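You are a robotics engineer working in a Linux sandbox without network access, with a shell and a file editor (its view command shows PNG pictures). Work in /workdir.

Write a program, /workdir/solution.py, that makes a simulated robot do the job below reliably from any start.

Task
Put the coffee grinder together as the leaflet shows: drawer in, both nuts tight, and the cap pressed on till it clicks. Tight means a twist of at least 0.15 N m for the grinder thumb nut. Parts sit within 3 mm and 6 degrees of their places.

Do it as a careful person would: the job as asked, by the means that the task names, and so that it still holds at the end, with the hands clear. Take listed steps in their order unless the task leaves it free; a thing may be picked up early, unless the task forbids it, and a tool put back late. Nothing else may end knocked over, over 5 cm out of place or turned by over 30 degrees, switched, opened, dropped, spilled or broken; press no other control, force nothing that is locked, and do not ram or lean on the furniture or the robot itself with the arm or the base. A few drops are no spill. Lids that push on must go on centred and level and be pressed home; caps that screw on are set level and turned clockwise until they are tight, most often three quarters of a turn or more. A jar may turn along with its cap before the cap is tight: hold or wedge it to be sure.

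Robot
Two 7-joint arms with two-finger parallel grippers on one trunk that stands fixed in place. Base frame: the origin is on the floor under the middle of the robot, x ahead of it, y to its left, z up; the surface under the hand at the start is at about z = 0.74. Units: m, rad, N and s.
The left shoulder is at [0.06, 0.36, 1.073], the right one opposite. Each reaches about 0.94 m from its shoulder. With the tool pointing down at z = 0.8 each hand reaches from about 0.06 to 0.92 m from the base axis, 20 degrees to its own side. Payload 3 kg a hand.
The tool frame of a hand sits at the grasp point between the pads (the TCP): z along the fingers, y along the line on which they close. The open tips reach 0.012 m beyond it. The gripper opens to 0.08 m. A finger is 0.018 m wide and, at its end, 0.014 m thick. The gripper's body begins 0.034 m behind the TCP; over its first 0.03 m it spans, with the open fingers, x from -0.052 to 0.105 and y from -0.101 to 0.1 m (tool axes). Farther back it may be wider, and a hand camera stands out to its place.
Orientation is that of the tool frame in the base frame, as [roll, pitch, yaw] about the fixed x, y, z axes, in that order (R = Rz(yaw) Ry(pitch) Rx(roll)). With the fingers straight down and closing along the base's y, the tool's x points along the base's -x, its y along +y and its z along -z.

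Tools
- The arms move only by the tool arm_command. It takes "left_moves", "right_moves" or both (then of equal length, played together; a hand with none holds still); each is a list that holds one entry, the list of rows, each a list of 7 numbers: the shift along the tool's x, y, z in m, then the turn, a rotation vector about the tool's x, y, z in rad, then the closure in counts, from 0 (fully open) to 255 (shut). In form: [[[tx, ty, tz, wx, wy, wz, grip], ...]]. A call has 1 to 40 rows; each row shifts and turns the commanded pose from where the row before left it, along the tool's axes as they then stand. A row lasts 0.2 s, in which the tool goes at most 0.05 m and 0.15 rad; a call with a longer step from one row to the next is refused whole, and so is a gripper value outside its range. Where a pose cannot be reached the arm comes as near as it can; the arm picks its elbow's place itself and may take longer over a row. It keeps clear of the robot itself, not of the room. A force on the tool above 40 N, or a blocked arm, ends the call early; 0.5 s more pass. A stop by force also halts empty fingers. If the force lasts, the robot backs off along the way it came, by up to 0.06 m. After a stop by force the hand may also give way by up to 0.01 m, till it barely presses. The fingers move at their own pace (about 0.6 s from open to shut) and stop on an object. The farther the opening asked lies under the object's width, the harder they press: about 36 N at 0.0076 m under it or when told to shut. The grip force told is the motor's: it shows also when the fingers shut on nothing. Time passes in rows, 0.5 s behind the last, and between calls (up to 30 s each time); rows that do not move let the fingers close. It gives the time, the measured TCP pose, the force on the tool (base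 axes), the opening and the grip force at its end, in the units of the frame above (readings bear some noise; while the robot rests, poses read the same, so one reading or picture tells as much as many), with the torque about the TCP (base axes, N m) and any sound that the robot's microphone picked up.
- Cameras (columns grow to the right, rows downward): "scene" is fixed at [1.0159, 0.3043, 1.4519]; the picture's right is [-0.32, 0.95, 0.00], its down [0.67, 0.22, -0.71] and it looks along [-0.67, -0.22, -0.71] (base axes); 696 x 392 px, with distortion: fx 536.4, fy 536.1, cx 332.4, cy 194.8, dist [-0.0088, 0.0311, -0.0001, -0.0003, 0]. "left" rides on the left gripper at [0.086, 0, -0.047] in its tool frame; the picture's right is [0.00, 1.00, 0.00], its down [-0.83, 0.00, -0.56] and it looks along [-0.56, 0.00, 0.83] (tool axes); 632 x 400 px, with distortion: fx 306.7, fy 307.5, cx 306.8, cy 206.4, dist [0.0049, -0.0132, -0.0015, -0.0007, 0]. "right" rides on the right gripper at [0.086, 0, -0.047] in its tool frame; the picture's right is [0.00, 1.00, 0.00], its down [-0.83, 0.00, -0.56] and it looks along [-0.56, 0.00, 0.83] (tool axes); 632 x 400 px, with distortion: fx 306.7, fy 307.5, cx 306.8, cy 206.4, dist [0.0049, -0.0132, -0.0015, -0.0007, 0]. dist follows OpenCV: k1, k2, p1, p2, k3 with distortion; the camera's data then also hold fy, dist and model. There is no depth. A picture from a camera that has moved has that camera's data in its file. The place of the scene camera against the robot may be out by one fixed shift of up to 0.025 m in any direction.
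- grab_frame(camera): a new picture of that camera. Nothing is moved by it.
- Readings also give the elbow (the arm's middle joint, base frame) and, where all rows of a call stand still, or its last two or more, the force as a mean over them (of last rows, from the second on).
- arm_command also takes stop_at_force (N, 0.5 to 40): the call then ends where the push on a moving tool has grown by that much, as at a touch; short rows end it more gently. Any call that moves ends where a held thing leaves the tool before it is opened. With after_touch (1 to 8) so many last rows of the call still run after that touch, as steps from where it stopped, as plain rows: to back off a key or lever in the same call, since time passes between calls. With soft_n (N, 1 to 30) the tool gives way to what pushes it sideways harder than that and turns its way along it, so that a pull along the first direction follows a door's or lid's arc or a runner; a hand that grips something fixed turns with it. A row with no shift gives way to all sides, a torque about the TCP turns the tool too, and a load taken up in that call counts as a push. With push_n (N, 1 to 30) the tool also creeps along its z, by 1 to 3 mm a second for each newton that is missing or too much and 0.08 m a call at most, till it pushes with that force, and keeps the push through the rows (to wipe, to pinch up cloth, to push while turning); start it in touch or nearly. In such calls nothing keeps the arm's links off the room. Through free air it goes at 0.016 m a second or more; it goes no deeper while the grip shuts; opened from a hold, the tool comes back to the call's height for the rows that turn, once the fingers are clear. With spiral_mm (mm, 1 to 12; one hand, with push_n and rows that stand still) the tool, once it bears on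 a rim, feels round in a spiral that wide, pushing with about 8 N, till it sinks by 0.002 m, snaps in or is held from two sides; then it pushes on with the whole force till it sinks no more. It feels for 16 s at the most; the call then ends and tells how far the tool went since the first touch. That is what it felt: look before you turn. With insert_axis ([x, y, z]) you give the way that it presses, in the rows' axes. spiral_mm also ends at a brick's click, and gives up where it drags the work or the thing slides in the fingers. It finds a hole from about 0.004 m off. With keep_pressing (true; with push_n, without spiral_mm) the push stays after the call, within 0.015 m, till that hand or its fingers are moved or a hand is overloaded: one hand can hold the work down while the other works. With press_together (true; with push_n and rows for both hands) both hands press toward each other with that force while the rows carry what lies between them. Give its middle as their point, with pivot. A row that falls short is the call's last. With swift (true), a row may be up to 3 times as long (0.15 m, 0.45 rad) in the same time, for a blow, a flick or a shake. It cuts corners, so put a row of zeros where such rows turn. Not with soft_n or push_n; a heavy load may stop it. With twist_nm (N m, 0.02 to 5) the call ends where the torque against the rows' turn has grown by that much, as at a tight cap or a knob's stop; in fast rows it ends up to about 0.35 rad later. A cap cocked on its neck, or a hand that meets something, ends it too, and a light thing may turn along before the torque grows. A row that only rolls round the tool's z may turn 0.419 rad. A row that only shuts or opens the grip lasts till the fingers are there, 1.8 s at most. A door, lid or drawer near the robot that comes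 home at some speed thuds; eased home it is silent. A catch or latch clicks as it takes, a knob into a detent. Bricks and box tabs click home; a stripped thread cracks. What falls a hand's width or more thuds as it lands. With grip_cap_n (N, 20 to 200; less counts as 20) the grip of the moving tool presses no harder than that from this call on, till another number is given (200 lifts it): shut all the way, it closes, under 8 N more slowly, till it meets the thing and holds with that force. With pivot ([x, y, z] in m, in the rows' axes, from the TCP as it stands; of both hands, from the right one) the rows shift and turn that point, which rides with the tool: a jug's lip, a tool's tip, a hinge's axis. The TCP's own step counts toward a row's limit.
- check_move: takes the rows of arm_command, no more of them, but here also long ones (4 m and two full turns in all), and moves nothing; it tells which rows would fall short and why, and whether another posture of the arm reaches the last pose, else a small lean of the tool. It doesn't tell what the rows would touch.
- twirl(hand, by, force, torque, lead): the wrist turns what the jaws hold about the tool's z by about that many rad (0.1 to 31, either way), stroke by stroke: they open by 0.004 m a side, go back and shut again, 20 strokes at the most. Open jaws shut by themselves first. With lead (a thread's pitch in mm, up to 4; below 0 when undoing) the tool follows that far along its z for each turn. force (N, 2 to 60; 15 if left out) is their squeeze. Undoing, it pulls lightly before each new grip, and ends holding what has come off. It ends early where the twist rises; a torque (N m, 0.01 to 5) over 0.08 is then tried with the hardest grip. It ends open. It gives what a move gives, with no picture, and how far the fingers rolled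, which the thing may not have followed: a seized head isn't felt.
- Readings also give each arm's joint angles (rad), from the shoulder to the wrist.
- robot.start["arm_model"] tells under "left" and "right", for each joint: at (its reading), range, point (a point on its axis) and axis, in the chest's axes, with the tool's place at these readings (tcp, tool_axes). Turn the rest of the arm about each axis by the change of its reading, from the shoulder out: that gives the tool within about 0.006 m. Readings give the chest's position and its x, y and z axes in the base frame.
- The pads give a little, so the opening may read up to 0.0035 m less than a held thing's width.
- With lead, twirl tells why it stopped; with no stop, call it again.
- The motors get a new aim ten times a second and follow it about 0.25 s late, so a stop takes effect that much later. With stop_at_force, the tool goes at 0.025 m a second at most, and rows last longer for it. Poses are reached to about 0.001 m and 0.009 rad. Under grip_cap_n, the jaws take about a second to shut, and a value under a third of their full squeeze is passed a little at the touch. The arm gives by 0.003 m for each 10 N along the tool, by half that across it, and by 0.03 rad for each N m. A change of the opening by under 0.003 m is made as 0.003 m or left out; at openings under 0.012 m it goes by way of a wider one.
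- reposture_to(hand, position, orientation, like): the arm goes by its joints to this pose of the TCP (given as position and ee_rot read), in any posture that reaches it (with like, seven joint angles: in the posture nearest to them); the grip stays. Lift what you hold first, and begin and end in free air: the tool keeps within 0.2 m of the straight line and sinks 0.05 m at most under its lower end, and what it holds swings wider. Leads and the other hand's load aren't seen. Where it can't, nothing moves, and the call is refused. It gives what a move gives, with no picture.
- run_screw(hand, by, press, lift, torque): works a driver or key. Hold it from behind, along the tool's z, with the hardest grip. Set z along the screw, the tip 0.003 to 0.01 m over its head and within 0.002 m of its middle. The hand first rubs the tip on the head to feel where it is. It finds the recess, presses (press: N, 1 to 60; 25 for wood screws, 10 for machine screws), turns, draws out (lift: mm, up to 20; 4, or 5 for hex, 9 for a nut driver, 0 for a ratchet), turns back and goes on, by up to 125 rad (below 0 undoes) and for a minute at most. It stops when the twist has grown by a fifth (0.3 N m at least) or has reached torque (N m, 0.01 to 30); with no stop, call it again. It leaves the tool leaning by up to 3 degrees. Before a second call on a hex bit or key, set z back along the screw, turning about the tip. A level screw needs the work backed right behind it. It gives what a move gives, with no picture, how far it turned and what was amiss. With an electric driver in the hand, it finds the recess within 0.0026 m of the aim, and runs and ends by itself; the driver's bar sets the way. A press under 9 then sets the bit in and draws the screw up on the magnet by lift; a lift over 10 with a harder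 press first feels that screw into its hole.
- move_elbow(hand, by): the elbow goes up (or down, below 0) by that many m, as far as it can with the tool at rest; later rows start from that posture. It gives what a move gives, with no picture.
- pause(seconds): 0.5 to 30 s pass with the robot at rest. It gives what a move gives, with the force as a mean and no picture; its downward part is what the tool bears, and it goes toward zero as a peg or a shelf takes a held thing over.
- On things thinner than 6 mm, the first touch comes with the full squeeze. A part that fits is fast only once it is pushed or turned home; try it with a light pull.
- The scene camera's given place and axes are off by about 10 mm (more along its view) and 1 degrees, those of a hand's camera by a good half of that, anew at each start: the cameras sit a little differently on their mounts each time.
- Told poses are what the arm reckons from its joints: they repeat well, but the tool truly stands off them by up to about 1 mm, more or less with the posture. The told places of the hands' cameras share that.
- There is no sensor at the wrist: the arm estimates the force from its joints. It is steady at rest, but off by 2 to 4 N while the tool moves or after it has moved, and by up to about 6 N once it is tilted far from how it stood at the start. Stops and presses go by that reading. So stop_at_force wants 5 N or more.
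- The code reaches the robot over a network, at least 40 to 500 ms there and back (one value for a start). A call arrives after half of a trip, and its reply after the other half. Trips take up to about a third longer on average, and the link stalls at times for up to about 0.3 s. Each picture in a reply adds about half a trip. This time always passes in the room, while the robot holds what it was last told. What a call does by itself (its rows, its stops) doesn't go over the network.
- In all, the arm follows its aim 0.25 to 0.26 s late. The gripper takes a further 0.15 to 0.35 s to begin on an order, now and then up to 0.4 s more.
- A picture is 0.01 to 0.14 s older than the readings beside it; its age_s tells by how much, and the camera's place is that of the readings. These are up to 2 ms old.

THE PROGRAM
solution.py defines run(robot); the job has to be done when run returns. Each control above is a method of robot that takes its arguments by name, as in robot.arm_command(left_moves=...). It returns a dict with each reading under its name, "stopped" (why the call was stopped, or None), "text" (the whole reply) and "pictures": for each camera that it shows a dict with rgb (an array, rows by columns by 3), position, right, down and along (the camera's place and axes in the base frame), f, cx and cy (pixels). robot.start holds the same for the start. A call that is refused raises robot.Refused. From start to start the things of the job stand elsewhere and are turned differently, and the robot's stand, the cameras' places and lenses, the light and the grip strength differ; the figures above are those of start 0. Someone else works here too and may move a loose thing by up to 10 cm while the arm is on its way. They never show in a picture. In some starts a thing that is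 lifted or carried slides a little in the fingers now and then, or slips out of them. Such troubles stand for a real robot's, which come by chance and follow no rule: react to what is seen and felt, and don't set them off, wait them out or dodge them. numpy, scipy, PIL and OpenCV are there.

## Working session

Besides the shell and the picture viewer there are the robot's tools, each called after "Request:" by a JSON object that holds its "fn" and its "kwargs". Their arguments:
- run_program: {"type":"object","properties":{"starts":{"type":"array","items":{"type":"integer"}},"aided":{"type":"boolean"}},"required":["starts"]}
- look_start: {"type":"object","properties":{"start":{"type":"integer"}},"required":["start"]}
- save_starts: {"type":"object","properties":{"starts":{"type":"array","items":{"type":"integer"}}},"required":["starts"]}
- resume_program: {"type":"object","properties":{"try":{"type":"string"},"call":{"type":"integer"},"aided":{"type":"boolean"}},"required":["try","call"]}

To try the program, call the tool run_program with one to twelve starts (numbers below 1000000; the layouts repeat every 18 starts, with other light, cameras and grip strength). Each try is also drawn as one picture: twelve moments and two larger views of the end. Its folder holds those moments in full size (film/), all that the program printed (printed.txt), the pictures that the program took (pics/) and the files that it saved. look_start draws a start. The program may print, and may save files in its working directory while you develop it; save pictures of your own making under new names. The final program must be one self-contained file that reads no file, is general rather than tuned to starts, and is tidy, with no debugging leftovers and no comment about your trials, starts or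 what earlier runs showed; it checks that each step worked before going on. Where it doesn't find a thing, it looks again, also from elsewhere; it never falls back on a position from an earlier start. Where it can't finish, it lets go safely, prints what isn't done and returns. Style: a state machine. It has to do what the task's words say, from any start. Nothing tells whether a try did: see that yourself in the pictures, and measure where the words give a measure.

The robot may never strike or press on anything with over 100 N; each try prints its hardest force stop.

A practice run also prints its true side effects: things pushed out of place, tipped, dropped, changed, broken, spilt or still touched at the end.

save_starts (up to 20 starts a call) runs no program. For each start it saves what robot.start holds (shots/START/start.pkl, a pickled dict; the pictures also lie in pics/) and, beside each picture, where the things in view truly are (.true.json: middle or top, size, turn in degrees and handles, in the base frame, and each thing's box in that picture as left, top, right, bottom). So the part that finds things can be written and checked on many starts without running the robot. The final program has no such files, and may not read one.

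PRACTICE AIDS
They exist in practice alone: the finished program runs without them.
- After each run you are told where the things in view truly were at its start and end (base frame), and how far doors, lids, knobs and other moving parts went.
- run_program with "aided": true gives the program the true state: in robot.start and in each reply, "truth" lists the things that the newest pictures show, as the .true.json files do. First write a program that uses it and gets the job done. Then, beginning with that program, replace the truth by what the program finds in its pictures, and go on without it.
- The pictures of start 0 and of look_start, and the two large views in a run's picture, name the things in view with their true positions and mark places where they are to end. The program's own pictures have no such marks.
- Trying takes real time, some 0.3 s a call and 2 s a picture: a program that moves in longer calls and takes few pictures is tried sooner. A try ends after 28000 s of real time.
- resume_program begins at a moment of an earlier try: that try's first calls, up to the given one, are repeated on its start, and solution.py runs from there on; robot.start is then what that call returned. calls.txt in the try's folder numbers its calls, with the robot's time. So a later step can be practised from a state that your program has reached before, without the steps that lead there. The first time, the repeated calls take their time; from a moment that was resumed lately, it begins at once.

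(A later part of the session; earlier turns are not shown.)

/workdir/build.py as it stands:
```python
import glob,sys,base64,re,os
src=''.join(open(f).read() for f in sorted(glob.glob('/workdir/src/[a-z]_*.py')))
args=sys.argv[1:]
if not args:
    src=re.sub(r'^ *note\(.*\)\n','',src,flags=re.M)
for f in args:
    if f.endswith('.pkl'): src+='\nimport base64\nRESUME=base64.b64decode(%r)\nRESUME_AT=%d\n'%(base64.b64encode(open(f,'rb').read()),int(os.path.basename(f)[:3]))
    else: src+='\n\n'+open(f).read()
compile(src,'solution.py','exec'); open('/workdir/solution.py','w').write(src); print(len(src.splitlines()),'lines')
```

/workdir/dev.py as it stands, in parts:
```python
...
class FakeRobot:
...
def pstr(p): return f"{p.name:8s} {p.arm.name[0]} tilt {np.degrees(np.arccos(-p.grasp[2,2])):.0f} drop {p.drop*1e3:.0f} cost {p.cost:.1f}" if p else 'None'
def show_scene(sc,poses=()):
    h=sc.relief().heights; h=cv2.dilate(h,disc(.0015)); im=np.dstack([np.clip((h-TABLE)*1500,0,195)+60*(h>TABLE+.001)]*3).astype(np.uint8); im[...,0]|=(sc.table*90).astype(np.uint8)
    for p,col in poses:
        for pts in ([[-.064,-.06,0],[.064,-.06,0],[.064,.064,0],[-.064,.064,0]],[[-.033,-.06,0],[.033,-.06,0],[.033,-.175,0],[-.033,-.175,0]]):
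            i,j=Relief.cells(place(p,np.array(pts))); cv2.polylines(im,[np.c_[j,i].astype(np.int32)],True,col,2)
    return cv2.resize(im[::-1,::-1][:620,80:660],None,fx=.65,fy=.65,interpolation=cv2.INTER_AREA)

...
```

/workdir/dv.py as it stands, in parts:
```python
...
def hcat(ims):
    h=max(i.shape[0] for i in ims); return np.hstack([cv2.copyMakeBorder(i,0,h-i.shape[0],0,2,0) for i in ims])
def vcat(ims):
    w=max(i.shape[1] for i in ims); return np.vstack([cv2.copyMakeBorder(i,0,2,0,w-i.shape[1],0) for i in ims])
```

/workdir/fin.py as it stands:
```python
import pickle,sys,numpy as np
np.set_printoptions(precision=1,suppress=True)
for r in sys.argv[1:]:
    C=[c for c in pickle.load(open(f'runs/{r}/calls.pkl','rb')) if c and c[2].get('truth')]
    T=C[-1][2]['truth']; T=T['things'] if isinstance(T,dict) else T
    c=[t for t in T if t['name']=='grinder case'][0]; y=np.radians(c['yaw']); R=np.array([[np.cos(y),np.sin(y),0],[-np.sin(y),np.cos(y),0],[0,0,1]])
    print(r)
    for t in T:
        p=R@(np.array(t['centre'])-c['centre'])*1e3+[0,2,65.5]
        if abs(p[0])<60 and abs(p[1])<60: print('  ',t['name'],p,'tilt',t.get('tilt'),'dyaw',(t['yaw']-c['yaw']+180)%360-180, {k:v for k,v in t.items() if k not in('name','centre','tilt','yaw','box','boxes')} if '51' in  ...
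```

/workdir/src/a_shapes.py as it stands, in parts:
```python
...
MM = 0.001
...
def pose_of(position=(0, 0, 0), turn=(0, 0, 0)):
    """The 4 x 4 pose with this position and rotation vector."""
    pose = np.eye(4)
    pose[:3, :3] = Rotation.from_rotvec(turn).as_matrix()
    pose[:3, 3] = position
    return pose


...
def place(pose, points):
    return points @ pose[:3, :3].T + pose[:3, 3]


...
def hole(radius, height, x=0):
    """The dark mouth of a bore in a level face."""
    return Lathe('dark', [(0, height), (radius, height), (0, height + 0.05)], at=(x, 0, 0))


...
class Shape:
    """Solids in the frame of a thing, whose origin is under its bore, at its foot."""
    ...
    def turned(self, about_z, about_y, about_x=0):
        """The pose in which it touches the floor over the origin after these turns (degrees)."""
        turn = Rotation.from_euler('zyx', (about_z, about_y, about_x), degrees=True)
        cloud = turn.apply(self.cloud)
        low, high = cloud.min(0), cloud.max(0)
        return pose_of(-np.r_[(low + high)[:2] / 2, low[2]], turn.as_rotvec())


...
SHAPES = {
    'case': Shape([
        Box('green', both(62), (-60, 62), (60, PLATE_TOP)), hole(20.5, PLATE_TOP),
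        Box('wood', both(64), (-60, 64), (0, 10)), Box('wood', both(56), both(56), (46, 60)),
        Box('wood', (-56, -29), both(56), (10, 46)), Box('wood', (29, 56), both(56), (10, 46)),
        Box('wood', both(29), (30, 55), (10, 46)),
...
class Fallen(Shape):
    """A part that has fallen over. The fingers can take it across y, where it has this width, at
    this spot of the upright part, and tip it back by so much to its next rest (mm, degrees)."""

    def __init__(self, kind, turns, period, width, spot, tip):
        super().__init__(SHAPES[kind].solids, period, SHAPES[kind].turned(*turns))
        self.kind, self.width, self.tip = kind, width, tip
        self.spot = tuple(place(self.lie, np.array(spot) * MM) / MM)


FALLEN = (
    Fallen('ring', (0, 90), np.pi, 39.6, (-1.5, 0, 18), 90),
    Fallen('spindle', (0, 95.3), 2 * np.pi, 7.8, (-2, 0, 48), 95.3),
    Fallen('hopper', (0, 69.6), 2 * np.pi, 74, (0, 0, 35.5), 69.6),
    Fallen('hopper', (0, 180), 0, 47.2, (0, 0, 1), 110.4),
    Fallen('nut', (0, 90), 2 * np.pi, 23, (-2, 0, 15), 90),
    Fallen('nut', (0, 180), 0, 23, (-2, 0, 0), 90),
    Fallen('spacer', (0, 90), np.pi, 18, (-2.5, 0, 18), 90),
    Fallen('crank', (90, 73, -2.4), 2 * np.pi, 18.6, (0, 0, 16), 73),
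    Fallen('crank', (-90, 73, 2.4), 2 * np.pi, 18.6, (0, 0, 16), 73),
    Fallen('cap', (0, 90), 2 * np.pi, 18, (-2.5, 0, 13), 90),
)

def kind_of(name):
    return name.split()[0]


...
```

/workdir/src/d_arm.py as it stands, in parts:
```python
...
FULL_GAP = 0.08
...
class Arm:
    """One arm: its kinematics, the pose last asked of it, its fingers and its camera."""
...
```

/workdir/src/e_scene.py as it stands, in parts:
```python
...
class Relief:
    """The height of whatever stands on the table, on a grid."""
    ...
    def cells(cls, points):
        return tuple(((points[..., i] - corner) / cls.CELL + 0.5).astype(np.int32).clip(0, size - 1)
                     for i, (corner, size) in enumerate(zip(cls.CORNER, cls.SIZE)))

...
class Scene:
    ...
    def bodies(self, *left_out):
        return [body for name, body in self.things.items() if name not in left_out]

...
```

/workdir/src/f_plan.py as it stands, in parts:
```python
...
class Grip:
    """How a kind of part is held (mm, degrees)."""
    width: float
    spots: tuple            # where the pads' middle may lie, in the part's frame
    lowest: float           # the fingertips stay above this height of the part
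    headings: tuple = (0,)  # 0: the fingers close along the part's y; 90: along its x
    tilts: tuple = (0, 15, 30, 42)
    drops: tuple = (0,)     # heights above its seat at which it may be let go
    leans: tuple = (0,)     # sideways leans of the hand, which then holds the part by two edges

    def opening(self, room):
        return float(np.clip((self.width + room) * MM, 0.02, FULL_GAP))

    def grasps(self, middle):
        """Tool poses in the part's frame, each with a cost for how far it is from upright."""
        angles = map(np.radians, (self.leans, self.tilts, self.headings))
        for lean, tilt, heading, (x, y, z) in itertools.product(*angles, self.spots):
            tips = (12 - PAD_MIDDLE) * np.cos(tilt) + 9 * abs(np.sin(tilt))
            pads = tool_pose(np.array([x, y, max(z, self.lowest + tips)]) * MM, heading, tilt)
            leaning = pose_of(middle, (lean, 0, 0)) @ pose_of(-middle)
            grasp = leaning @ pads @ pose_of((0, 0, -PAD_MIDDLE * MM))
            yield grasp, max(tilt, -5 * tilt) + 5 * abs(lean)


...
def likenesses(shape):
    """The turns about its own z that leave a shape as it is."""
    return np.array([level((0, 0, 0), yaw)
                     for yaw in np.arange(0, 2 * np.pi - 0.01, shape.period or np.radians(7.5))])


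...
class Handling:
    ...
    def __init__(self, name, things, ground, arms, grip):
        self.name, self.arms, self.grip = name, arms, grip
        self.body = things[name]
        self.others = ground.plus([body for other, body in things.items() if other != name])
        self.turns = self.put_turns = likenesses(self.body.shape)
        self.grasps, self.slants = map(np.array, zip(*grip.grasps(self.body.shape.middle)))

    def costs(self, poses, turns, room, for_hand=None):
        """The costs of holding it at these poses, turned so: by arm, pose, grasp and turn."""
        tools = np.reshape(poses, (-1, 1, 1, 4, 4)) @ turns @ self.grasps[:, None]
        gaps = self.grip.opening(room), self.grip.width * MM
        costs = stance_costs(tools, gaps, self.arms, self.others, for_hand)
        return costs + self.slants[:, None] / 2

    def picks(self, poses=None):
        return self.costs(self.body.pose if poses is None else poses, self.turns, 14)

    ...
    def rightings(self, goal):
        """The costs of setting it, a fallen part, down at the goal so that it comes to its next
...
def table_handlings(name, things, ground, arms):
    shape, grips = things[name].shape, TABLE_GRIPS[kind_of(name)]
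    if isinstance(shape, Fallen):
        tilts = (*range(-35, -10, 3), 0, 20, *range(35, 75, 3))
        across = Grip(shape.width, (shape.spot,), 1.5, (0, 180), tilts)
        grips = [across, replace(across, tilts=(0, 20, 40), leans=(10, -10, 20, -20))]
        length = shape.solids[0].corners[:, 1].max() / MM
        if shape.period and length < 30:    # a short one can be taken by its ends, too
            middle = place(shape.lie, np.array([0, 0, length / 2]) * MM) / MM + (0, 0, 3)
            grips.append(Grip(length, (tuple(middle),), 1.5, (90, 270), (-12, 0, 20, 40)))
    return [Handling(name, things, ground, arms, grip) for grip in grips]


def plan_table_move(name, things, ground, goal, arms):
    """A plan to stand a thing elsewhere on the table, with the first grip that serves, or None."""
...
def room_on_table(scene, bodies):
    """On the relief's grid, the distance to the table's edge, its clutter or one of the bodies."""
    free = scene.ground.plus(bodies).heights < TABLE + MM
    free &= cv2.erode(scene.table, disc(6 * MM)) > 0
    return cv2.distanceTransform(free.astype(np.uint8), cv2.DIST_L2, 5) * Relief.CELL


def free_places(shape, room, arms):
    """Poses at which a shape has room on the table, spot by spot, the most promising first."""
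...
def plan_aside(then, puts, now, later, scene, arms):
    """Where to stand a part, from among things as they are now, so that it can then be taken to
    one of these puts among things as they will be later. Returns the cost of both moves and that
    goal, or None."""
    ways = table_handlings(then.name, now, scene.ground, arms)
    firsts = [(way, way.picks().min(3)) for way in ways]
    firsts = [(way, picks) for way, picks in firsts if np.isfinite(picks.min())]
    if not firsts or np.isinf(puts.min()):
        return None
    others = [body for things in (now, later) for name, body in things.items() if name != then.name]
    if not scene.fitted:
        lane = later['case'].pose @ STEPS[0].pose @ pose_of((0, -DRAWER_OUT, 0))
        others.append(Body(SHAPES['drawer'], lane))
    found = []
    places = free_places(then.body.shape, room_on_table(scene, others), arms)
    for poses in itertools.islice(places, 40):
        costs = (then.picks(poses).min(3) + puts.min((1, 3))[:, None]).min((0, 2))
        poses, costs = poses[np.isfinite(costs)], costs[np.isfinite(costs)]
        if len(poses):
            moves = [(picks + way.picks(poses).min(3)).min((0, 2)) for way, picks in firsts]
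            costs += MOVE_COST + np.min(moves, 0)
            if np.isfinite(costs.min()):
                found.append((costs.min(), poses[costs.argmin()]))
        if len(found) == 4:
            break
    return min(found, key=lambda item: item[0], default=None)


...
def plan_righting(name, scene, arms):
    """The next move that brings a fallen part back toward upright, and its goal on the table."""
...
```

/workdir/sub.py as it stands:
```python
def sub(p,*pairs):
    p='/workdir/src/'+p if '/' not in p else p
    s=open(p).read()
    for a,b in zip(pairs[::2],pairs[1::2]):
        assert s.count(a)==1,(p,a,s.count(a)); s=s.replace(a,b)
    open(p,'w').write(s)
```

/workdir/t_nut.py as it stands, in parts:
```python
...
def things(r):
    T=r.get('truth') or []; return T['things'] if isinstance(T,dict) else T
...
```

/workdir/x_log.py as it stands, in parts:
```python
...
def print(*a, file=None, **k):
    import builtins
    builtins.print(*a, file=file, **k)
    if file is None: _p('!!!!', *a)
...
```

```bash
cd /workdir; cat > t_sp.py <<'E'
from dev import *
ims=[]
for f in sys.argv[1:]:
    sc,name=pickle.load(open(f'v/none_{f}.pkl','rb')); s=int(f.split('_')[0]); R=FakeRobot(s); arms=[Arm(R,'left'),Arm(R,'right')]
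    b=sc.things[name]; k=[x for x in FALLEN if x.kind==kind_of(name) and np.allclose(x.lie,b.shape.lie)][0]; b.shape=k
    for n,x in sc.things.items():
        if n!=name: x.shape=SHAPES[kind_of(n)]
    ways=table_handlings(name,sc.things,sc.ground,arms); way=ways[0]
    P=way.picks().min(3)[:,0]
    print(f,name,b.middle*1e3,'picks',[int(np.isfinite(w.picks()).sum()) for w in ways],'tilts',sorted({round(np.degrees(np.arcsin(way.grasps[i][2,0]))) for i in np.flatnonzero(np.isfinite(P.min(0)))}))
    circle = Shape([hole(way.body.shape.radius / MM, 0)], 0)
    places = list(itertools.islice(free_places(circle, room_on_table(sc, sc.bodies(name)), arms),8))
    print('  places',len(places),[int(np.isfinite(way.rightings(g[0]).min(3)).sum()) for g in places])
    im=show_scene(sc); i,j=Relief.cells(b.middle); cv2.circle(im,(int((759-j-80)*.65),int((679-i)*.65)),30,(0,0,255),1); ims.append(im)
cv2.imwrite('v/a.png',vcat([hcat(ims[i:i+4]) for i in range(0,len(ims),4)]))
E
OMP_NUM_THREADS=1 python3 - 10_1 12_1 13_1 14_1 15_1 4_1 5_1 9_1 < t_sp.py
```

```text
10_1 spindle [ 590.26 -197.16  752.93] picks [0, 0] tilts []
  places 8 [48, 48, 48, 48, 47, 48, 48, 48]
12_1 spindle [606.29 -85.53 752.93] picks [0, 0] tilts []
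  places 7 [44, 39, 44, 45, 29, 0, 20]
13_1 spindle [ 808.89 -151.83  752.93] picks [0, 0] tilts []
  places 6 [48, 48, 48, 45, 48, 47]
14_1 spindle [ 503.25 -105.77  752.93] picks [0, 0] tilts []
  places 8 [48, 48, 48, 48, 48, 48, 48, 48]
15_1 spindle [614.96 -58.4  752.93] picks [0, 0] tilts []
  places 5 [34, 37, 43, 46, 0]
4_1 spindle [653.61 109.68 752.93] picks [0, 0] tilts []
  places 5 [48, 48, 48, 47, 24]
5_1 spindle [590.73 -42.34 752.93] picks [0, 0] tilts []
  places 8 [48, 48, 48, 48, 48, 48, 48, 48]
9_1 spindle [683.06  13.28 752.93] picks [0, 0] tilts []
  places 8 [48, 48, 48, 45, 48, 45, 33, 24]
```

View /workdir/v/a.png

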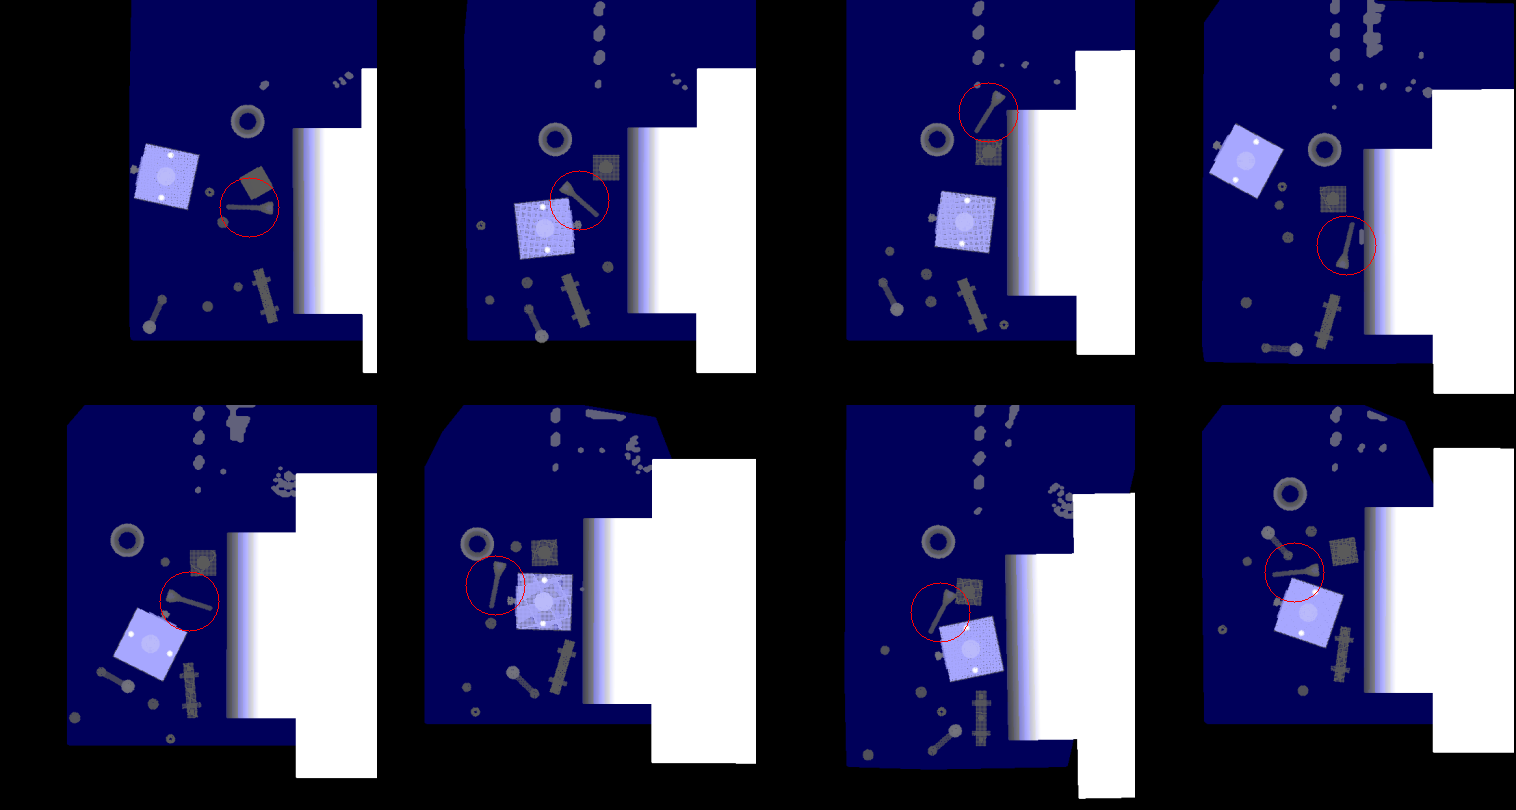

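```bash
cd /workdir; cp -r src src_bak6; cat > /tmp/e.py <<'E'
from sub import sub
sub('f_plan.py',
"""    leans: tuple = (0,)     # sideways leans of the hand, which then holds the part by two edges

    def opening(self, room):
        return float(np.clip((self.width + room) * MM, 0.02, FULL_GAP))
""",
"""    leans: tuple = (0,)     # sideways leans of the hand, which then holds the part by two edges
    skew: float = 0         # the closing fingers swing the part round by so much, either way

    def opening(self, room):
        return float(np.clip((self.width + room + 0.4 * self.skew) * MM, 0.02, FULL_GAP))

    def swings(self):
        spot = np.array(self.spots[0]) * MM
        return [pose_of(spot, (0, 0, np.radians(skew))) @ pose_of(-spot)
                for skew in {self.skew, -self.skew}]
""",
"""        self.turns = self.put_turns = likenesses(self.body.shape)
""",
"""        self.put_turns = likenesses(self.body.shape)
        self.turns = np.vstack([self.put_turns @ swing for swing in grip.swings()])
""",
"""        across = Grip(shape.width, (shape.spot,), 1.5, (0, 180), tilts)
""",
"""        across = Grip(shape.width, shape.spots[:1], 1.5, (0, 180), tilts)
""",
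"""            grips.append(Grip(length, (tuple(middle),), 1.5, (90, 270), (-12, 0, 20, 40)))
""",
"""            grips.append(Grip(length, (tuple(middle),), 1.5, (90, 270), (-12, 0, 20, 40)))
        grips += [replace(across, spots=(spot,), tilts=(-12, 0, 20, 40), leans=leans, skew=skew)
                  for skew, leans in ((0, (0, 15, -15)), (20, (0,)), (40, (0,)), (55, (0,)))
                  for spot in shape.spots if shape.width + 0.4 * skew < 66]
""",
"""            moves = [(picks + way.picks(poses).min(3)).min((0, 2)) for way, picks in firsts]
""",
"""            moves = [(picks + way.costs(poses, way.put_turns, 14).min(3)).min((0, 2))
                     for way, picks in firsts]
""")
sub('a_shapes.py',
"""    this spot of the upright part, and tip it back by so much to its next rest (mm, degrees).\"\"\"

    def __init__(self, kind, turns, period, width, spot, tip):
        super().__init__(SHAPES[kind].solids, period, SHAPES[kind].turned(*turns))
        self.kind, self.width, self.tip = kind, width, tip
        self.spot = tuple(place(self.lie, np.array(spot) * MM) / MM)
""",
"""    these spots of the upright part, and tip it back by so much to its next rest (mm, degrees).\"\"\"

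    def __init__(self, kind, turns, period, tip, width, *spots):
        super().__init__(SHAPES[kind].solids, period, SHAPES[kind].turned(*turns))
        self.kind, self.width, self.tip = kind, width, tip
        self.spots = tuple(map(tuple, place(self.lie, np.array(spots) * MM) / MM))
""",
"""    Fallen('ring', (0, 90), np.pi, 39.6, (-1.5, 0, 18), 90),
    Fallen('spindle', (0, 95.3), 2 * np.pi, 7.8, (-2, 0, 48), 95.3),
    Fallen('hopper', (0, 69.6), 2 * np.pi, 74, (0, 0, 35.5), 69.6),
    Fallen('hopper', (0, 180), 0, 47.2, (0, 0, 1), 110.4),
    Fallen('nut', (0, 90), 2 * np.pi, 23, (-2, 0, 15), 90),
    Fallen('nut', (0, 180), 0, 23, (-2, 0, 0), 90),
    Fallen('spacer', (0, 90), np.pi, 18, (-2.5, 0, 18), 90),
    Fallen('crank', (90, 73, -2.4), 2 * np.pi, 18.6, (0, 0, 16), 73),
    Fallen('crank', (-90, 73, 2.4), 2 * np.pi, 18.6, (0, 0, 16), 73),
    Fallen('cap', (0, 90), 2 * np.pi, 18, (-2.5, 0, 13), 90),
""",
"""    Fallen('ring', (0, 90), np.pi, 90, 39.6, (-1.5, 0, 18)),
    Fallen('spindle', (0, 95.3), 2 * np.pi, 95.3, 7.8, (-2, 0, 48), (-2, 0, 68), (-2, 0, 88)),
    Fallen('hopper', (0, 69.6), 2 * np.pi, 69.6, 74, (0, 0, 35.5)),
    Fallen('hopper', (0, 180), 0, 110.4, 47.2, (0, 0, 1)),
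    Fallen('nut', (0, 90), 2 * np.pi, 90, 23, (-2, 0, 15)),
    Fallen('nut', (0, 180), 0, 90, 23, (-2, 0, 0)),
    Fallen('spacer', (0, 90), np.pi, 90, 18, (-2.5, 0, 18)),
    Fallen('crank', (90, 73, -2.4), 2 * np.pi, 73, 18.6, (0, 0, 16)),
    Fallen('crank', (-90, 73, 2.4), 2 * np.pi, 73, 18.6, (0, 0, 16)),
    Fallen('cap', (0, 90), 2 * np.pi, 90, 18, (-2.5, 0, 13)),
""")
E
python3 - < /tmp/e.py; cat > t_sp.py <<'E'
from dev import *
for f in sys.argv[1:]:
    sc,name=pickle.load(open(f'v/none_{f}.pkl','rb')); s=int(f.split('_')[0]); R=FakeRobot(s); arms=[Arm(R,'left'),Arm(R,'right')]
    b=sc.things[name]; k=[x for x in FALLEN if x.kind==kind_of(name) and np.allclose(x.lie,b.shape.lie)][0]; b.shape=k
    for n,x in sc.things.items():
        if n!=name: x.shape=SHAPES[kind_of(n)]
    t=time.time(); ways=table_handlings(name,sc.things,sc.ground,arms)
    plan,goal=plan_righting(name,sc,arms)
    print(f,name,'picks',[int(np.isfinite(w.picks()).sum()) for w in ways],pstr(plan),plan and plan.grip.skew,'%.1fs'%(time.time()-t))
E
OMP_NUM_THREADS=1 python3 - $(ls v/none_* | sed 's/v.none_//;s/.pkl//') < t_sp.py
```

```text
10_1 spindle picks [0, 0, 0, 6, 5, 0, 8, 14, 10, 10, 7, 19, 10, 7] spindle  r tilt 20 drop 0 cost 2.4 0 13.4s
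12_1 spindle picks [0, 0, 0, 0, 0, 0, 0, 0, 1, 2, 2, 1, 3, 2] spindle  l tilt 20 drop 0 cost 1.6 40 9.9s
12_106 spacer picks [0, 0, 0, 0, 0, 1, 3] spacer   l tilt 40 drop 0 cost 3.8 40 5.1s
13_1 spindle picks [0, 0, 0, 0, 0, 1, 3, 1, 5, 4, 0, 2, 4, 0] spindle  r tilt 12 drop 0 cost 5.2 20 9.6s
14_1 spindle picks [0, 0, 0, 0, 0, 0, 0, 0, 3, 1, 0, 5, 5, 0] spindle  r tilt 20 drop 0 cost 2.4 40 11.0s
14_9 cap picks [0, 0, 0, 0, 0, 0, 0] None None 4.7s
15_1 spindle picks [0, 0, 0, 0, 3, 2, 3, 3, 3, 2, 1, 7, 2, 0] spindle  l tilt 20 drop 0 cost 2.0 0 6.8s
1_6 spacer picks [0, 0, 0, 0, 10, 15, 18] spacer   l tilt 0 drop 0 cost 1.3 20 8.1s
1_7 crank picks [0, 0, 1, 0, 0, 2, 1] crank    l tilt 40 drop 0 cost 4.3 40 12.3s
3_7 crank picks [0, 0, 0, 0, 0, 0, 0] None None 4.5s
4_1 spindle picks [0, 0, 0, 0, 0, 0, 0, 0, 0, 0, 1, 3, 4, 5] spindle  l tilt 20 drop 0 cost 0.8 55 11.4s
5_1 spindle picks [0, 0, 0, 0, 0, 1, 0, 0, 0, 4, 0, 2, 4, 2] spindle  l tilt 20 drop 0 cost 3.8 40 12.9s
9_1 spindle picks [0, 0, 0, 0, 0, 0, 0, 1, 0, 0, 0, 0, 1, 0] spindle  l tilt 20 drop 0 cost 1.7 20 13.0s
```

```bash
cd /workdir; ls runs | tail -12; for d in runs/022* runs/025*; do echo $d $(grep END $d/log.txt) $(grep "==" $d/log.txt | tail -1) $(stat -c %y $d/log.txt | cut -c12-19) $(ls $d/pics | wc -l) $(wc -l < $d/calls.txt); done
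```

```text
019_start60
020_start52
021_start60
022_start54
022_start55
022_start75
023_start6
024_start6
025_start2
025_start6
025_start7
025_start8
runs/022_start54 329 END real 2369 328 == finish cap t 674.7 real 2359 03:13:03 190 329
runs/022_start55 354 END real 2496 353 == finish cap t 658.9 real 2484 03:15:09 216 354
runs/022_start75 417 END real 2956 416 == finish cap t 916.0 real 2946 03:22:49 250 417
runs/025_start2 333 END real 3240 331 == finish t 1112.1 real 3226 04:44:25 256 333
runs/025_start6 567 END real 5426 566 == finish t 1783.8 real 5416 05:20:51 426 567
runs/025_start7 414 END real 3166 413 == finish cap t 797.1 real 3159 04:43:13 252 414
runs/025_start8 489 END real 4118 488 == finish nut 2 t 1231.0 real 4108 04:59:02 340 489
```

```bash
cd /workdir; python3 build.py x_log.py
```

```text
2481 lines
```

Request:
{"fn": "run_program", "kwargs": {"starts": [6,56,58,59,62,63,64,65,66,68,70], "aided": true}}

```text
start 6: the simulator could not run this start; take another

start 56: the program ran to its end; ended at 921 s after 431 calls; force stops 1, the hardest at 42 N; side effects: none; picture: runs/026_start56/film.png
truly, at the start (base frame, m): grinder case middle [0.515, -0.011, 0.805], turned 176.0 degrees; grounds drawer middle [0.551, 0.136, 0.758], turned 44.0 degrees; grinding ring middle [0.291, 0.16, 0.752], turned 0.0 degrees; grinder spindle middle [0.636, -0.048, 0.798], turned -167.0 degrees; brass hopper middle [0.742, 0.072, 0.758], turned -145.0 degrees; green bridge middle [0.369, -0.05, 0.756], turned 171.0 degrees; black spacer middle [0.35, 0.22, 0.75], turned 33.0 degrees; grinder crank middle [0.39, 0.104, 0.759], turned 12.0 degrees; grinder thumb nut middle [0.435, 0.229, 0.747], turned 161.0 degrees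; grinder thumb nut middle [0.376, 0.02, 0.747], turned 154.0 degrees; red dome cap middle [0.411, 0.166, 0.748], turned 105.0 degrees; grinder leaflet middle [0.51, -0.194, 0.873], turned 180.0 degrees; spindle block middle [0.636, -0.048, 0.75], turned -167.0 degrees; centre cap middle [0.82, -0.025, 0.748], turned 180.0 degrees; box leaflet middle [0.58, -0.406, 0.873], turned 0.0 degrees; bridge rest middle [0.369, -0.05, 0.746], turned 171.0 degrees
truly, at the end (base frame, m): grinder case middle [0.516, -0.012, 0.805], turned 173.0 degrees; grounds drawer middle [0.519, 0.018, 0.768], turned 173.0 degrees; grinding ring middle [0.517, -0.011, 0.812], turned -27.0 degrees; grinder spindle middle [0.516, -0.011, 0.853], turned 153.0 degrees; brass hopper middle [0.517, -0.009, 0.83], turned -114.0 degrees; green bridge middle [0.517, -0.01, 0.856], turned -7.0 degrees; black spacer middle [0.516, -0.011, 0.87], turned -38.0 degrees; grinder crank middle [0.478, -0.012, 0.896], turned -179.0 degrees; grinder thumb nut middle [0.566, -0.016, 0.867], turned 152.0 degrees; grinder thumb nut middle [0.467, -0.004, 0.867], turned 91.0 degrees; red dome cap middle [0.515, -0.011, 0.905], turned 94.0 degrees
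drawer: the drawer has to be set right on the table first
bridge: the bridge met something above its seat
bridge: the bridge met something above its seat
bridge: the bridge met something above its seat
cap: it is not home yet

start 58: the program ran to its end; ended at 615 s after 319 calls; force stops 0; side effects: none; picture: runs/026_start58/film.png
truly, at the start (base frame, m): grinder case middle [0.614, -0.002, 0.805], turned 178.0 degrees; grounds drawer middle [0.583, 0.205, 0.758], turned -108.0 degrees; grinding ring middle [0.474, 0.137, 0.752], turned 3.0 degrees; grinder spindle middle [0.727, -0.002, 0.798], turned -178.0 degrees; brass hopper middle [0.748, 0.153, 0.758], turned 50.0 degrees; green bridge middle [0.464, -0.043, 0.756], turned 163.0 degrees; black spacer middle [0.361, 0.157, 0.75], turned -111.0 degrees; grinder crank middle [0.429, 0.047, 0.759], turned 46.0 degrees; grinder thumb nut middle [0.742, 0.063, 0.747], turned -10.0 degrees; grinder thumb nut middle [0.565, 0.121, 0.747], turned 170.0 degrees; red dome cap middle [0.418, 0.177, 0.748], turned 153.0 degrees; grinder leaflet middle [0.594, -0.19, 0.873], turned 180.0 degrees; bridge rest middle [0.464, -0.043, 0.746], turned 163.0 degrees; box leaflet middle [0.68, -0.406, 0.873], turned 0.0 degrees
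truly, at the end (base frame, m): grinder case middle [0.614, -0.002, 0.805], turned 178.0 degrees; grounds drawer middle [0.614, 0.028, 0.768], turned 178.0 degrees; grinding ring middle [0.615, 0.0, 0.812], turned 29.0 degrees; grinder spindle middle [0.613, 0.0, 0.853], turned 150.0 degrees; brass hopper middle [0.614, 0.001, 0.83], turned -2.0 degrees; green bridge middle [0.614, 0.0, 0.856], turned -2.0 degrees; black spacer middle [0.613, 0.0, 0.87], turned -133.0 degrees; grinder crank middle [0.574, -0.001, 0.896], turned 180.0 degrees; grinder thumb nut middle [0.564, 0.002, 0.867], turned -167.0 degrees; grinder thumb nut middle [0.664, -0.002, 0.867], turned 155.0 degrees; red dome cap middle [0.611, -0.001, 0.905], turned 150.0 degrees
nut 2: the nut has to be set right on the table first

start 59: the simulator could not run this start; take another

start 62: the program ran to its end; ended at 1333 s after 546 calls; force stops 0; side effects: none; picture: runs/026_start62/film.png
truly, at the start (base frame, m): grinder case middle [0.5, 0.017, 0.805], turned -173.0 degrees; grounds drawer middle [0.367, 0.209, 0.758], turned -101.0 degrees; grinder spindle middle [0.657, -0.018, 0.798], turned 177.0 degrees; brass hopper middle [0.718, 0.085, 0.758], turned -120.0 degrees; green bridge middle [0.347, -0.055, 0.756], turned -176.0 degrees; black spacer middle [0.402, 0.058, 0.75], turned -178.0 degrees; grinder crank middle [0.317, 0.11, 0.759], turned -34.0 degrees; grinder thumb nut middle [0.355, 0.036, 0.747], turned 4.0 degrees; grinder thumb nut middle [0.636, 0.108, 0.747], turned -113.0 degrees; red dome cap middle [0.511, 0.15, 0.748], turned 132.0 degrees; grinder leaflet middle [0.517, -0.193, 0.873], turned -179.0 degrees; spindle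 block middle [0.657, -0.018, 0.75], turned 177.0 degrees; bridge rest middle [0.347, -0.055, 0.746], turned -176.0 degrees; box leaflet middle [0.58, -0.406, 0.873], turned 0.0 degrees; centre cap middle [0.82, -0.025, 0.748], turned 180.0 degrees; enamel clock face middle [0.845, -0.225, 0.754], turned 180.0 degrees
truly, at the end (base frame, m): grinder case middle [0.505, 0.003, 0.805], turned -159.0 degrees; grounds drawer middle [0.493, 0.031, 0.768], turned -159.0 degrees; grinding ring middle [0.505, 0.004, 0.812], turned 13.0 degrees; grinder spindle middle [0.504, 0.004, 0.853], turned 177.0 degrees; brass hopper middle [0.506, 0.004, 0.83], turned -117.0 degrees; green bridge middle [0.505, 0.004, 0.856], turned -159.0 degrees; black spacer middle [0.504, 0.003, 0.87], turned 173.0 degrees; grinder crank middle [0.47, -0.014, 0.896], turned -153.0 degrees; grinder thumb nut middle [0.551, 0.022, 0.867], turned -48.0 degrees; grinder thumb nut middle [0.457, -0.013, 0.867], turned -123.0 degrees; red dome cap middle [0.503, 0.003, 0.905], turned 119.0 degrees
crank: the crank sticks above its seat
crank: the crank sticks above its seat
crank: the crank sticks above its seat
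crank: the move was stopped: stopped in row 4 (left hand): the held thing left the tool; the commanded pose is now the measured one
crank: the crank has to be set right on the table first
crank: the move was stopped: stopped in row 10 (left hand): the held thing left the tool; the commanded pose is now the measured one
crank: the crank has to be set right on the table first
crank: the crank has to be set right on the table first
cap: it is not home yet

start 63: the simulator could not run this start; take another

start 64: the program ran to its end; ended at 777 s after 372 calls; force stops 0; side effects: none; picture: runs/026_start64/film.png
truly, at the start (base frame, m): grinder case middle [0.765, -0.032, 0.805], turned 108.0 degrees; grounds drawer middle [0.477, -0.047, 0.758], turned -65.0 degrees; grinding ring middle [0.558, -0.199, 0.752], turned 111.0 degrees; grinder spindle middle [0.647, -0.211, 0.798], turned -151.0 degrees; brass hopper middle [0.789, -0.19, 0.758], turned 161.0 degrees; green bridge middle [0.387, -0.233, 0.756], turned -164.0 degrees; black spacer middle [0.626, -0.104, 0.75], turned 128.0 degrees; grinder thumb nut middle [0.643, -0.029, 0.747], turned 153.0 degrees; grinder thumb nut middle [0.556, -0.134, 0.747], turned 130.0 degrees; red dome cap middle [0.407, -0.169, 0.748], turned -71.0 degrees; grinder leaflet middle [0.56, -0.394, 0.873], turned 180.0 degrees; box leaflet middle [0.63, -0.606, 0.873], turned 0.0 degrees; spindle block middle [0.647, -0.211, 0.75], turned -151.0 degrees; bridge rest middle [0.387, -0.233, 0.746], turned -164.0 degrees
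truly, at the end (base frame, m): grinder case middle [0.649, -0.009, 0.805], turned -178.0 degrees; grounds drawer middle [0.647, 0.022, 0.768], turned -178.0 degrees; grinding ring middle [0.65, -0.006, 0.812], turned 126.0 degrees; grinder spindle middle [0.65, -0.006, 0.852], turned -18.0 degrees; brass hopper middle [0.65, -0.007, 0.83], turned -120.0 degrees; green bridge middle [0.65, -0.007, 0.856], turned -177.0 degrees; grinder crank middle [0.612, -0.012, 0.897], turned -171.0 degrees; grinder thumb nut middle [0.699, -0.005, 0.867], turned 93.0 degrees; grinder thumb nut middle [0.599, -0.009, 0.867], turned 94.0 degrees; red dome cap middle [0.649, -0.006, 0.905], turned -85.0 degrees
hopper: the case is not where it was
cap: it is not home yet
cap: it is not home yet

start 65: the simulator could not run this start; take another

start 66: the simulator could not run this start; take another

start 68: the program ran to its end; ended at 1132 s after 349 calls; force stops 0; side effects: none; picture: runs/026_start68/film.png
truly, at the start (base frame, m): grinder case middle [0.499, -0.061, 0.805], turned -178.0 degrees; grounds drawer middle [0.482, 0.178, 0.758], turned 103.0 degrees; grinding ring middle [0.349, 0.027, 0.752], turned -98.0 degrees; grinder spindle middle [0.609, -0.073, 0.798], turned -179.0 degrees; brass hopper middle [0.723, -0.054, 0.758], turned -179.0 degrees; green bridge middle [0.327, -0.061, 0.756], turned 164.0 degrees; black spacer middle [0.638, 0.044, 0.75], turned 1.0 degrees; grinder crank middle [0.264, 0.045, 0.759], turned -93.0 degrees; grinder thumb nut middle [0.521, 0.031, 0.747], turned 2.0 degrees; red dome cap middle [0.595, 0.051, 0.748], turned 31.0 degrees; grinder leaflet middle [0.51, -0.244,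 0.873], turned 180.0 degrees; spindle block middle [0.609, -0.073, 0.75], turned -179.0 degrees; box leaflet middle [0.58, -0.456, 0.873], turned 0.0 degrees; enamel clock face middle [0.845, -0.275, 0.754], turned 180.0 degrees; dial rest middle [0.845, -0.275, 0.746], turned 180.0 degrees; centre cap middle [0.82, -0.075, 0.748], turned 180.0 degrees
truly, at the end (base frame, m): grinder case middle [0.624, 0.077, 0.819], turned 153.0 degrees; grounds drawer middle [0.444, 0.11, 0.758], turned 145.0 degrees; grinding ring middle [0.349, 0.027, 0.752], turned -98.0 degrees; grinder spindle middle [0.609, -0.073, 0.798], turned -179.0 degrees; brass hopper middle [0.723, -0.054, 0.758], turned -179.0 degrees; green bridge middle [0.327, -0.061, 0.756], turned 164.0 degrees; grinder crank middle [0.264, 0.045, 0.759], turned -93.0 degrees; grinder thumb nut middle [0.517, 0.033, 0.747], turned -5.0 degrees; grinder thumb nut middle [0.371, 0.127, 0.747], turned -164.0 degrees
drawer: the drawer met something before the case
drawer: the drawer met something before the case
drawer: the drawer does not go into the case
drawer: the case is not where it was
drawer: the move was stopped: stopped in row 21 (right hand): the held thing left the tool; the commanded pose is now the measured one
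drawer: the move was stopped: stopped in row 22 (left hand): the held thing left the tool; the commanded pose is now the measured one
drawer: the case was not found
drawer: the case was not found
drawer: the case was not found
drawer: the case was not found
drawer: the case was not found
drawer: the case was not found
drawer: the case was not found
Not done: drawer, ring, spindle, hopper, bridge, nut 1, nut 2, spacer, crank, cap

start 70: the program ran to its end; ended at 719 s after 339 calls; force stops 1, the hardest at 43 N; side effects: none; picture: runs/026_start70/film.png
truly, at the start (base frame, m): grinder case middle [0.514, -0.064, 0.805], turned -174.0 degrees; grounds drawer middle [0.458, 0.111, 0.758], turned 72.0 degrees; grinding ring middle [0.339, 0.054, 0.752], turned -104.0 degrees; grinder spindle middle [0.64, -0.093, 0.798], turned -172.0 degrees; brass hopper middle [0.773, -0.019, 0.758], turned 9.0 degrees; green bridge middle [0.328, -0.151, 0.756], turned 180.0 degrees; black spacer middle [0.552, 0.064, 0.75], turned 169.0 degrees; grinder crank middle [0.671, 0.047, 0.759], turned -103.0 degrees; grinder thumb nut middle [0.364, -0.02, 0.747], turned 175.0 degrees; grinder thumb nut middle [0.297, 0.109, 0.747], turned 59.0 degrees; red dome cap middle [0.616, 0.024, 0.748], turned -71.0 degrees; grinder leaflet middle [0.516, -0.293, 0.873], turned 179.0 degrees; box leaflet middle [0.58, -0.506, 0.873], turned 0.0 degrees; spindle block middle [0.64, -0.093, 0.75], turned -172.0 degrees; bridge rest middle [0.328, -0.151, 0.746], turned 180.0 degrees
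truly, at the end (base frame, m): grinder case middle [0.514, -0.066, 0.805], turned -174.0 degrees; grounds drawer middle [0.511, -0.036, 0.768], turned -174.0 degrees; grinding ring middle [0.515, -0.064, 0.812], turned -138.0 degrees; grinder spindle middle [0.514, -0.064, 0.853], turned -178.0 degrees; brass hopper middle [0.514, -0.063, 0.83], turned 90.0 degrees; green bridge middle [0.514, -0.064, 0.856], turned 6.0 degrees; black spacer middle [0.513, -0.064, 0.87], turned 169.0 degrees; grinder crank middle [0.475, -0.065, 0.896], turned -179.0 degrees; grinder thumb nut middle [0.564, -0.059, 0.867], turned 92.0 degrees; grinder thumb nut middle [0.464, -0.07, 0.867], turned -2.0 degrees; red dome cap middle [0.512, -0.064, 0.905], turned -50.0 degrees
cap: it is not home yet
```

```bash
cd /workdir; ls runs | tail -8; for d in runs/026*; do echo $d $(grep END $d/log.txt) $(stat -c %y $d/log.txt | cut -c12-19); done; python3 fin.py 026_start56 026_start58 026_start62 026_start64 026_start70; cat lg
```

```text
026_start6
026_start62
026_start63
026_start64
026_start65
026_start66
026_start68
026_start70
runs/026_start56 431 END real 4863 07:39:08
runs/026_start58 319 END real 3610 07:15:43
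runs/026_start59 06:54:24
runs/026_start6 06:54:24
runs/026_start62 546 END real 6020 07:56:59
runs/026_start63 06:53:32
runs/026_start64 372 END real 4200 07:25:35
runs/026_start65 07:08:49
runs/026_start66 06:53:43
runs/026_start68 349 END real 4949 07:39:07
runs/026_start70 339 END real 3949 07:21:23
026_start56
   grinder case [ 0.   2.  65.5] tilt 0 dyaw 0.0 
   grounds drawer [  0.7 -28.1  28.5] tilt 0 dyaw 0.0 
   grinding ring [-0.9  0.9 72.5] tilt 0 dyaw 160.0 
   grinder spindle [  0.1   1.  113.5] tilt 2 dyaw -20.0 
   brass hopper [-0.6 -1.1 90.5] tilt 0 dyaw 73.0 
   green bridge [ -0.7  -0.1 116.5] tilt 0 dyaw -180.0 
   black spacer [  0.1   1.  130.5] tilt 1 dyaw 149.0 
   grinder crank [ 37.7   6.6 156.5] tilt 5 dyaw 8.0 
   grinder thumb nut [-50.1  -0.1 127.5] tilt 0 dyaw -21.0 
   grinder thumb nut [ 49.6   0.  127.5] tilt 0 dyaw -82.0 
   red dome cap [  1.1   1.1 165.5] tilt 2 dyaw -79.0 
026_start58
   grinder case [ 0.   2.  65.5] tilt 0 dyaw 0.0 
   grounds drawer [  1.  -28.   28.5] tilt 0 dyaw 0.0 
   grinding ring [-0.9 -0.  72.5] tilt 0 dyaw -149.0 
   grinder spindle [  1.1   0.  113.5] tilt 3 dyaw -28.0 
   brass hopper [ 0.1 -1.  90.5] tilt 0 dyaw -180.0 
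   green bridge [  0.1   0.  116.5] tilt 0 dyaw -180.0 
   black spacer [  1.1   0.  130.5] tilt 4 dyaw 49.0 
   grinder crank [ 40.    2.4 156.5] tilt 6 dyaw 2.0 
   grinder thumb nut [ 50.1  -0.3 127.5] tilt 0 dyaw 15.0 
   grinder thumb nut [-50.    0.3 127.5] tilt 0 dyaw -23.0 
   red dome cap [  3.    1.1 165.5] tilt 3 dyaw -28.0 
026_start62
   grinder case [ 0.   2.  65.5] tilt 0 dyaw 0.0 
   grounds drawer [  1.2 -28.4  28.5] tilt 0 dyaw 0.0 
   grinding ring [-0.4  1.1 72.5] tilt 0 dyaw 172.0 
   grinder spindle [  0.6   0.7 113.5] tilt 2 dyaw -24.0 
   brass hopper [-1.3  1.4 90.5] tilt 0 dyaw 42.0 
   green bridge [ -0.4   1.1 116.5] tilt 0 dyaw 0.0 
   black spacer [  0.9   1.6 130.5] tilt 2 dyaw -28.0 
   grinder crank [ 38.8   5.3 156.5] tilt 6 dyaw 6.0 
   grinder thumb nut [-49.8   0.7 127.5] tilt 0 dyaw 111.0 
   grinder thumb nut [ 50.5  -0.3 127.5] tilt 0 dyaw 36.0 
   red dome cap [  1.9   1.3 165.5] tilt 2 dyaw -82.0 
026_start64
   grinder case [ 0.   2.  65.5] tilt 0 dyaw 0.0 
   grounds drawer [  0.9 -29.1  28.5] tilt 0 dyaw 0.0 
   grinding ring [-1.1 -1.  72.5] tilt 0 dyaw -56.0 
   grinder spindle [ -1.1  -1.  112.5] tilt 1 dyaw 160.0 
   brass hopper [-1.1  0.  90.5] tilt 0 dyaw 58.0 
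   green bridge [ -1.1   0.  116.5] tilt 0 dyaw 1.0 
   black spacer [ -1.1  -1.  130.5] tilt 1 dyaw 109.0 
   grinder crank [ 37.1   3.7 157.5] tilt 3 dyaw 7.0 
   grinder thumb nut [-50.1  -0.3 127.5] tilt 0 dyaw -89.0 
   grinder thumb nut [ 50.    0.3 127.5] tilt 0 dyaw -88.0 
   red dome cap [ -0.1  -1.  165.5] tilt 1 dyaw 93.0 
026_start70
   grinder case [ 0.   2.  65.5] tilt 0 dyaw 0.0 
   grounds drawer [ -0.2 -28.1  28.5] tilt 0 dyaw 0.0 
   grinding ring [-1.2  0.1 72.5] tilt 0 dyaw 36.0 
   grinder spindle [ -0.2   0.  113.5] tilt 2 dyaw -4.0 
   brass hopper [-0.3 -1.  90.5] tilt 0 dyaw -96.0 
   green bridge [ -0.2   0.  116.5] tilt 0 dyaw -180.0 
   black spacer [  0.8  -0.1 130.5] tilt 3 dyaw -17.0 
   grinder crank [ 38.7  -3.1 156.5] tilt 6 dyaw -5.0 
   grinder thumb nut [-50.5   0.3 127.5] tilt 0 dyaw -94.0 
   grinder thumb nut [ 50.1   0.8 127.5] tilt 0 dyaw 172.0 
   red dome cap [  1.8  -0.2 165.5] tilt 2 dyaw 124.0 
#!/bin/bash
# compact log: one line per (call, name) for fits
python3 - "$@" <<'P'
import sys,re
L=open(f'/workdir/runs/{sys.argv[1]}/log.txt').read().splitlines(); lo=int(sys.argv[2]) if len(sys.argv)>2 else 0; hi=int(sys.argv[3]) if len(sys.argv)>3 else 10**6; out=[];last=None
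for l in L:
    m=re.match(r'(\d+) ',l); c=int(m.group(1)) if m else lo
    l=re.sub(r'hardest press of base, trunk or arm so far: \d+ N|stops so far: \d+','',l)
    if not lo<=c<=hi or ' search ' in l or l.rstrip().endswith('text:'): continue
    l=re.sub(r' +',' ',l).replace('[ ','[').replace(' ]',']').replace('-0. ','0 ').replace('0. ','0 ').replace('true-mine ','')
    m=re.match(r'(\d+) fit (\D+\d?) (\d\.\d\d)',l)
    if m and last and last[0]==m.group(1,2):
        if float(m.group(3))>last[1]: out[-1]=l; last=(last[0],float(m.group(3)))
        continue
    last=(m.group(1,2),float(m.group(3))) if m else None; out.append(l)
print('\n'.join(x[:190] for x in out))
P
```

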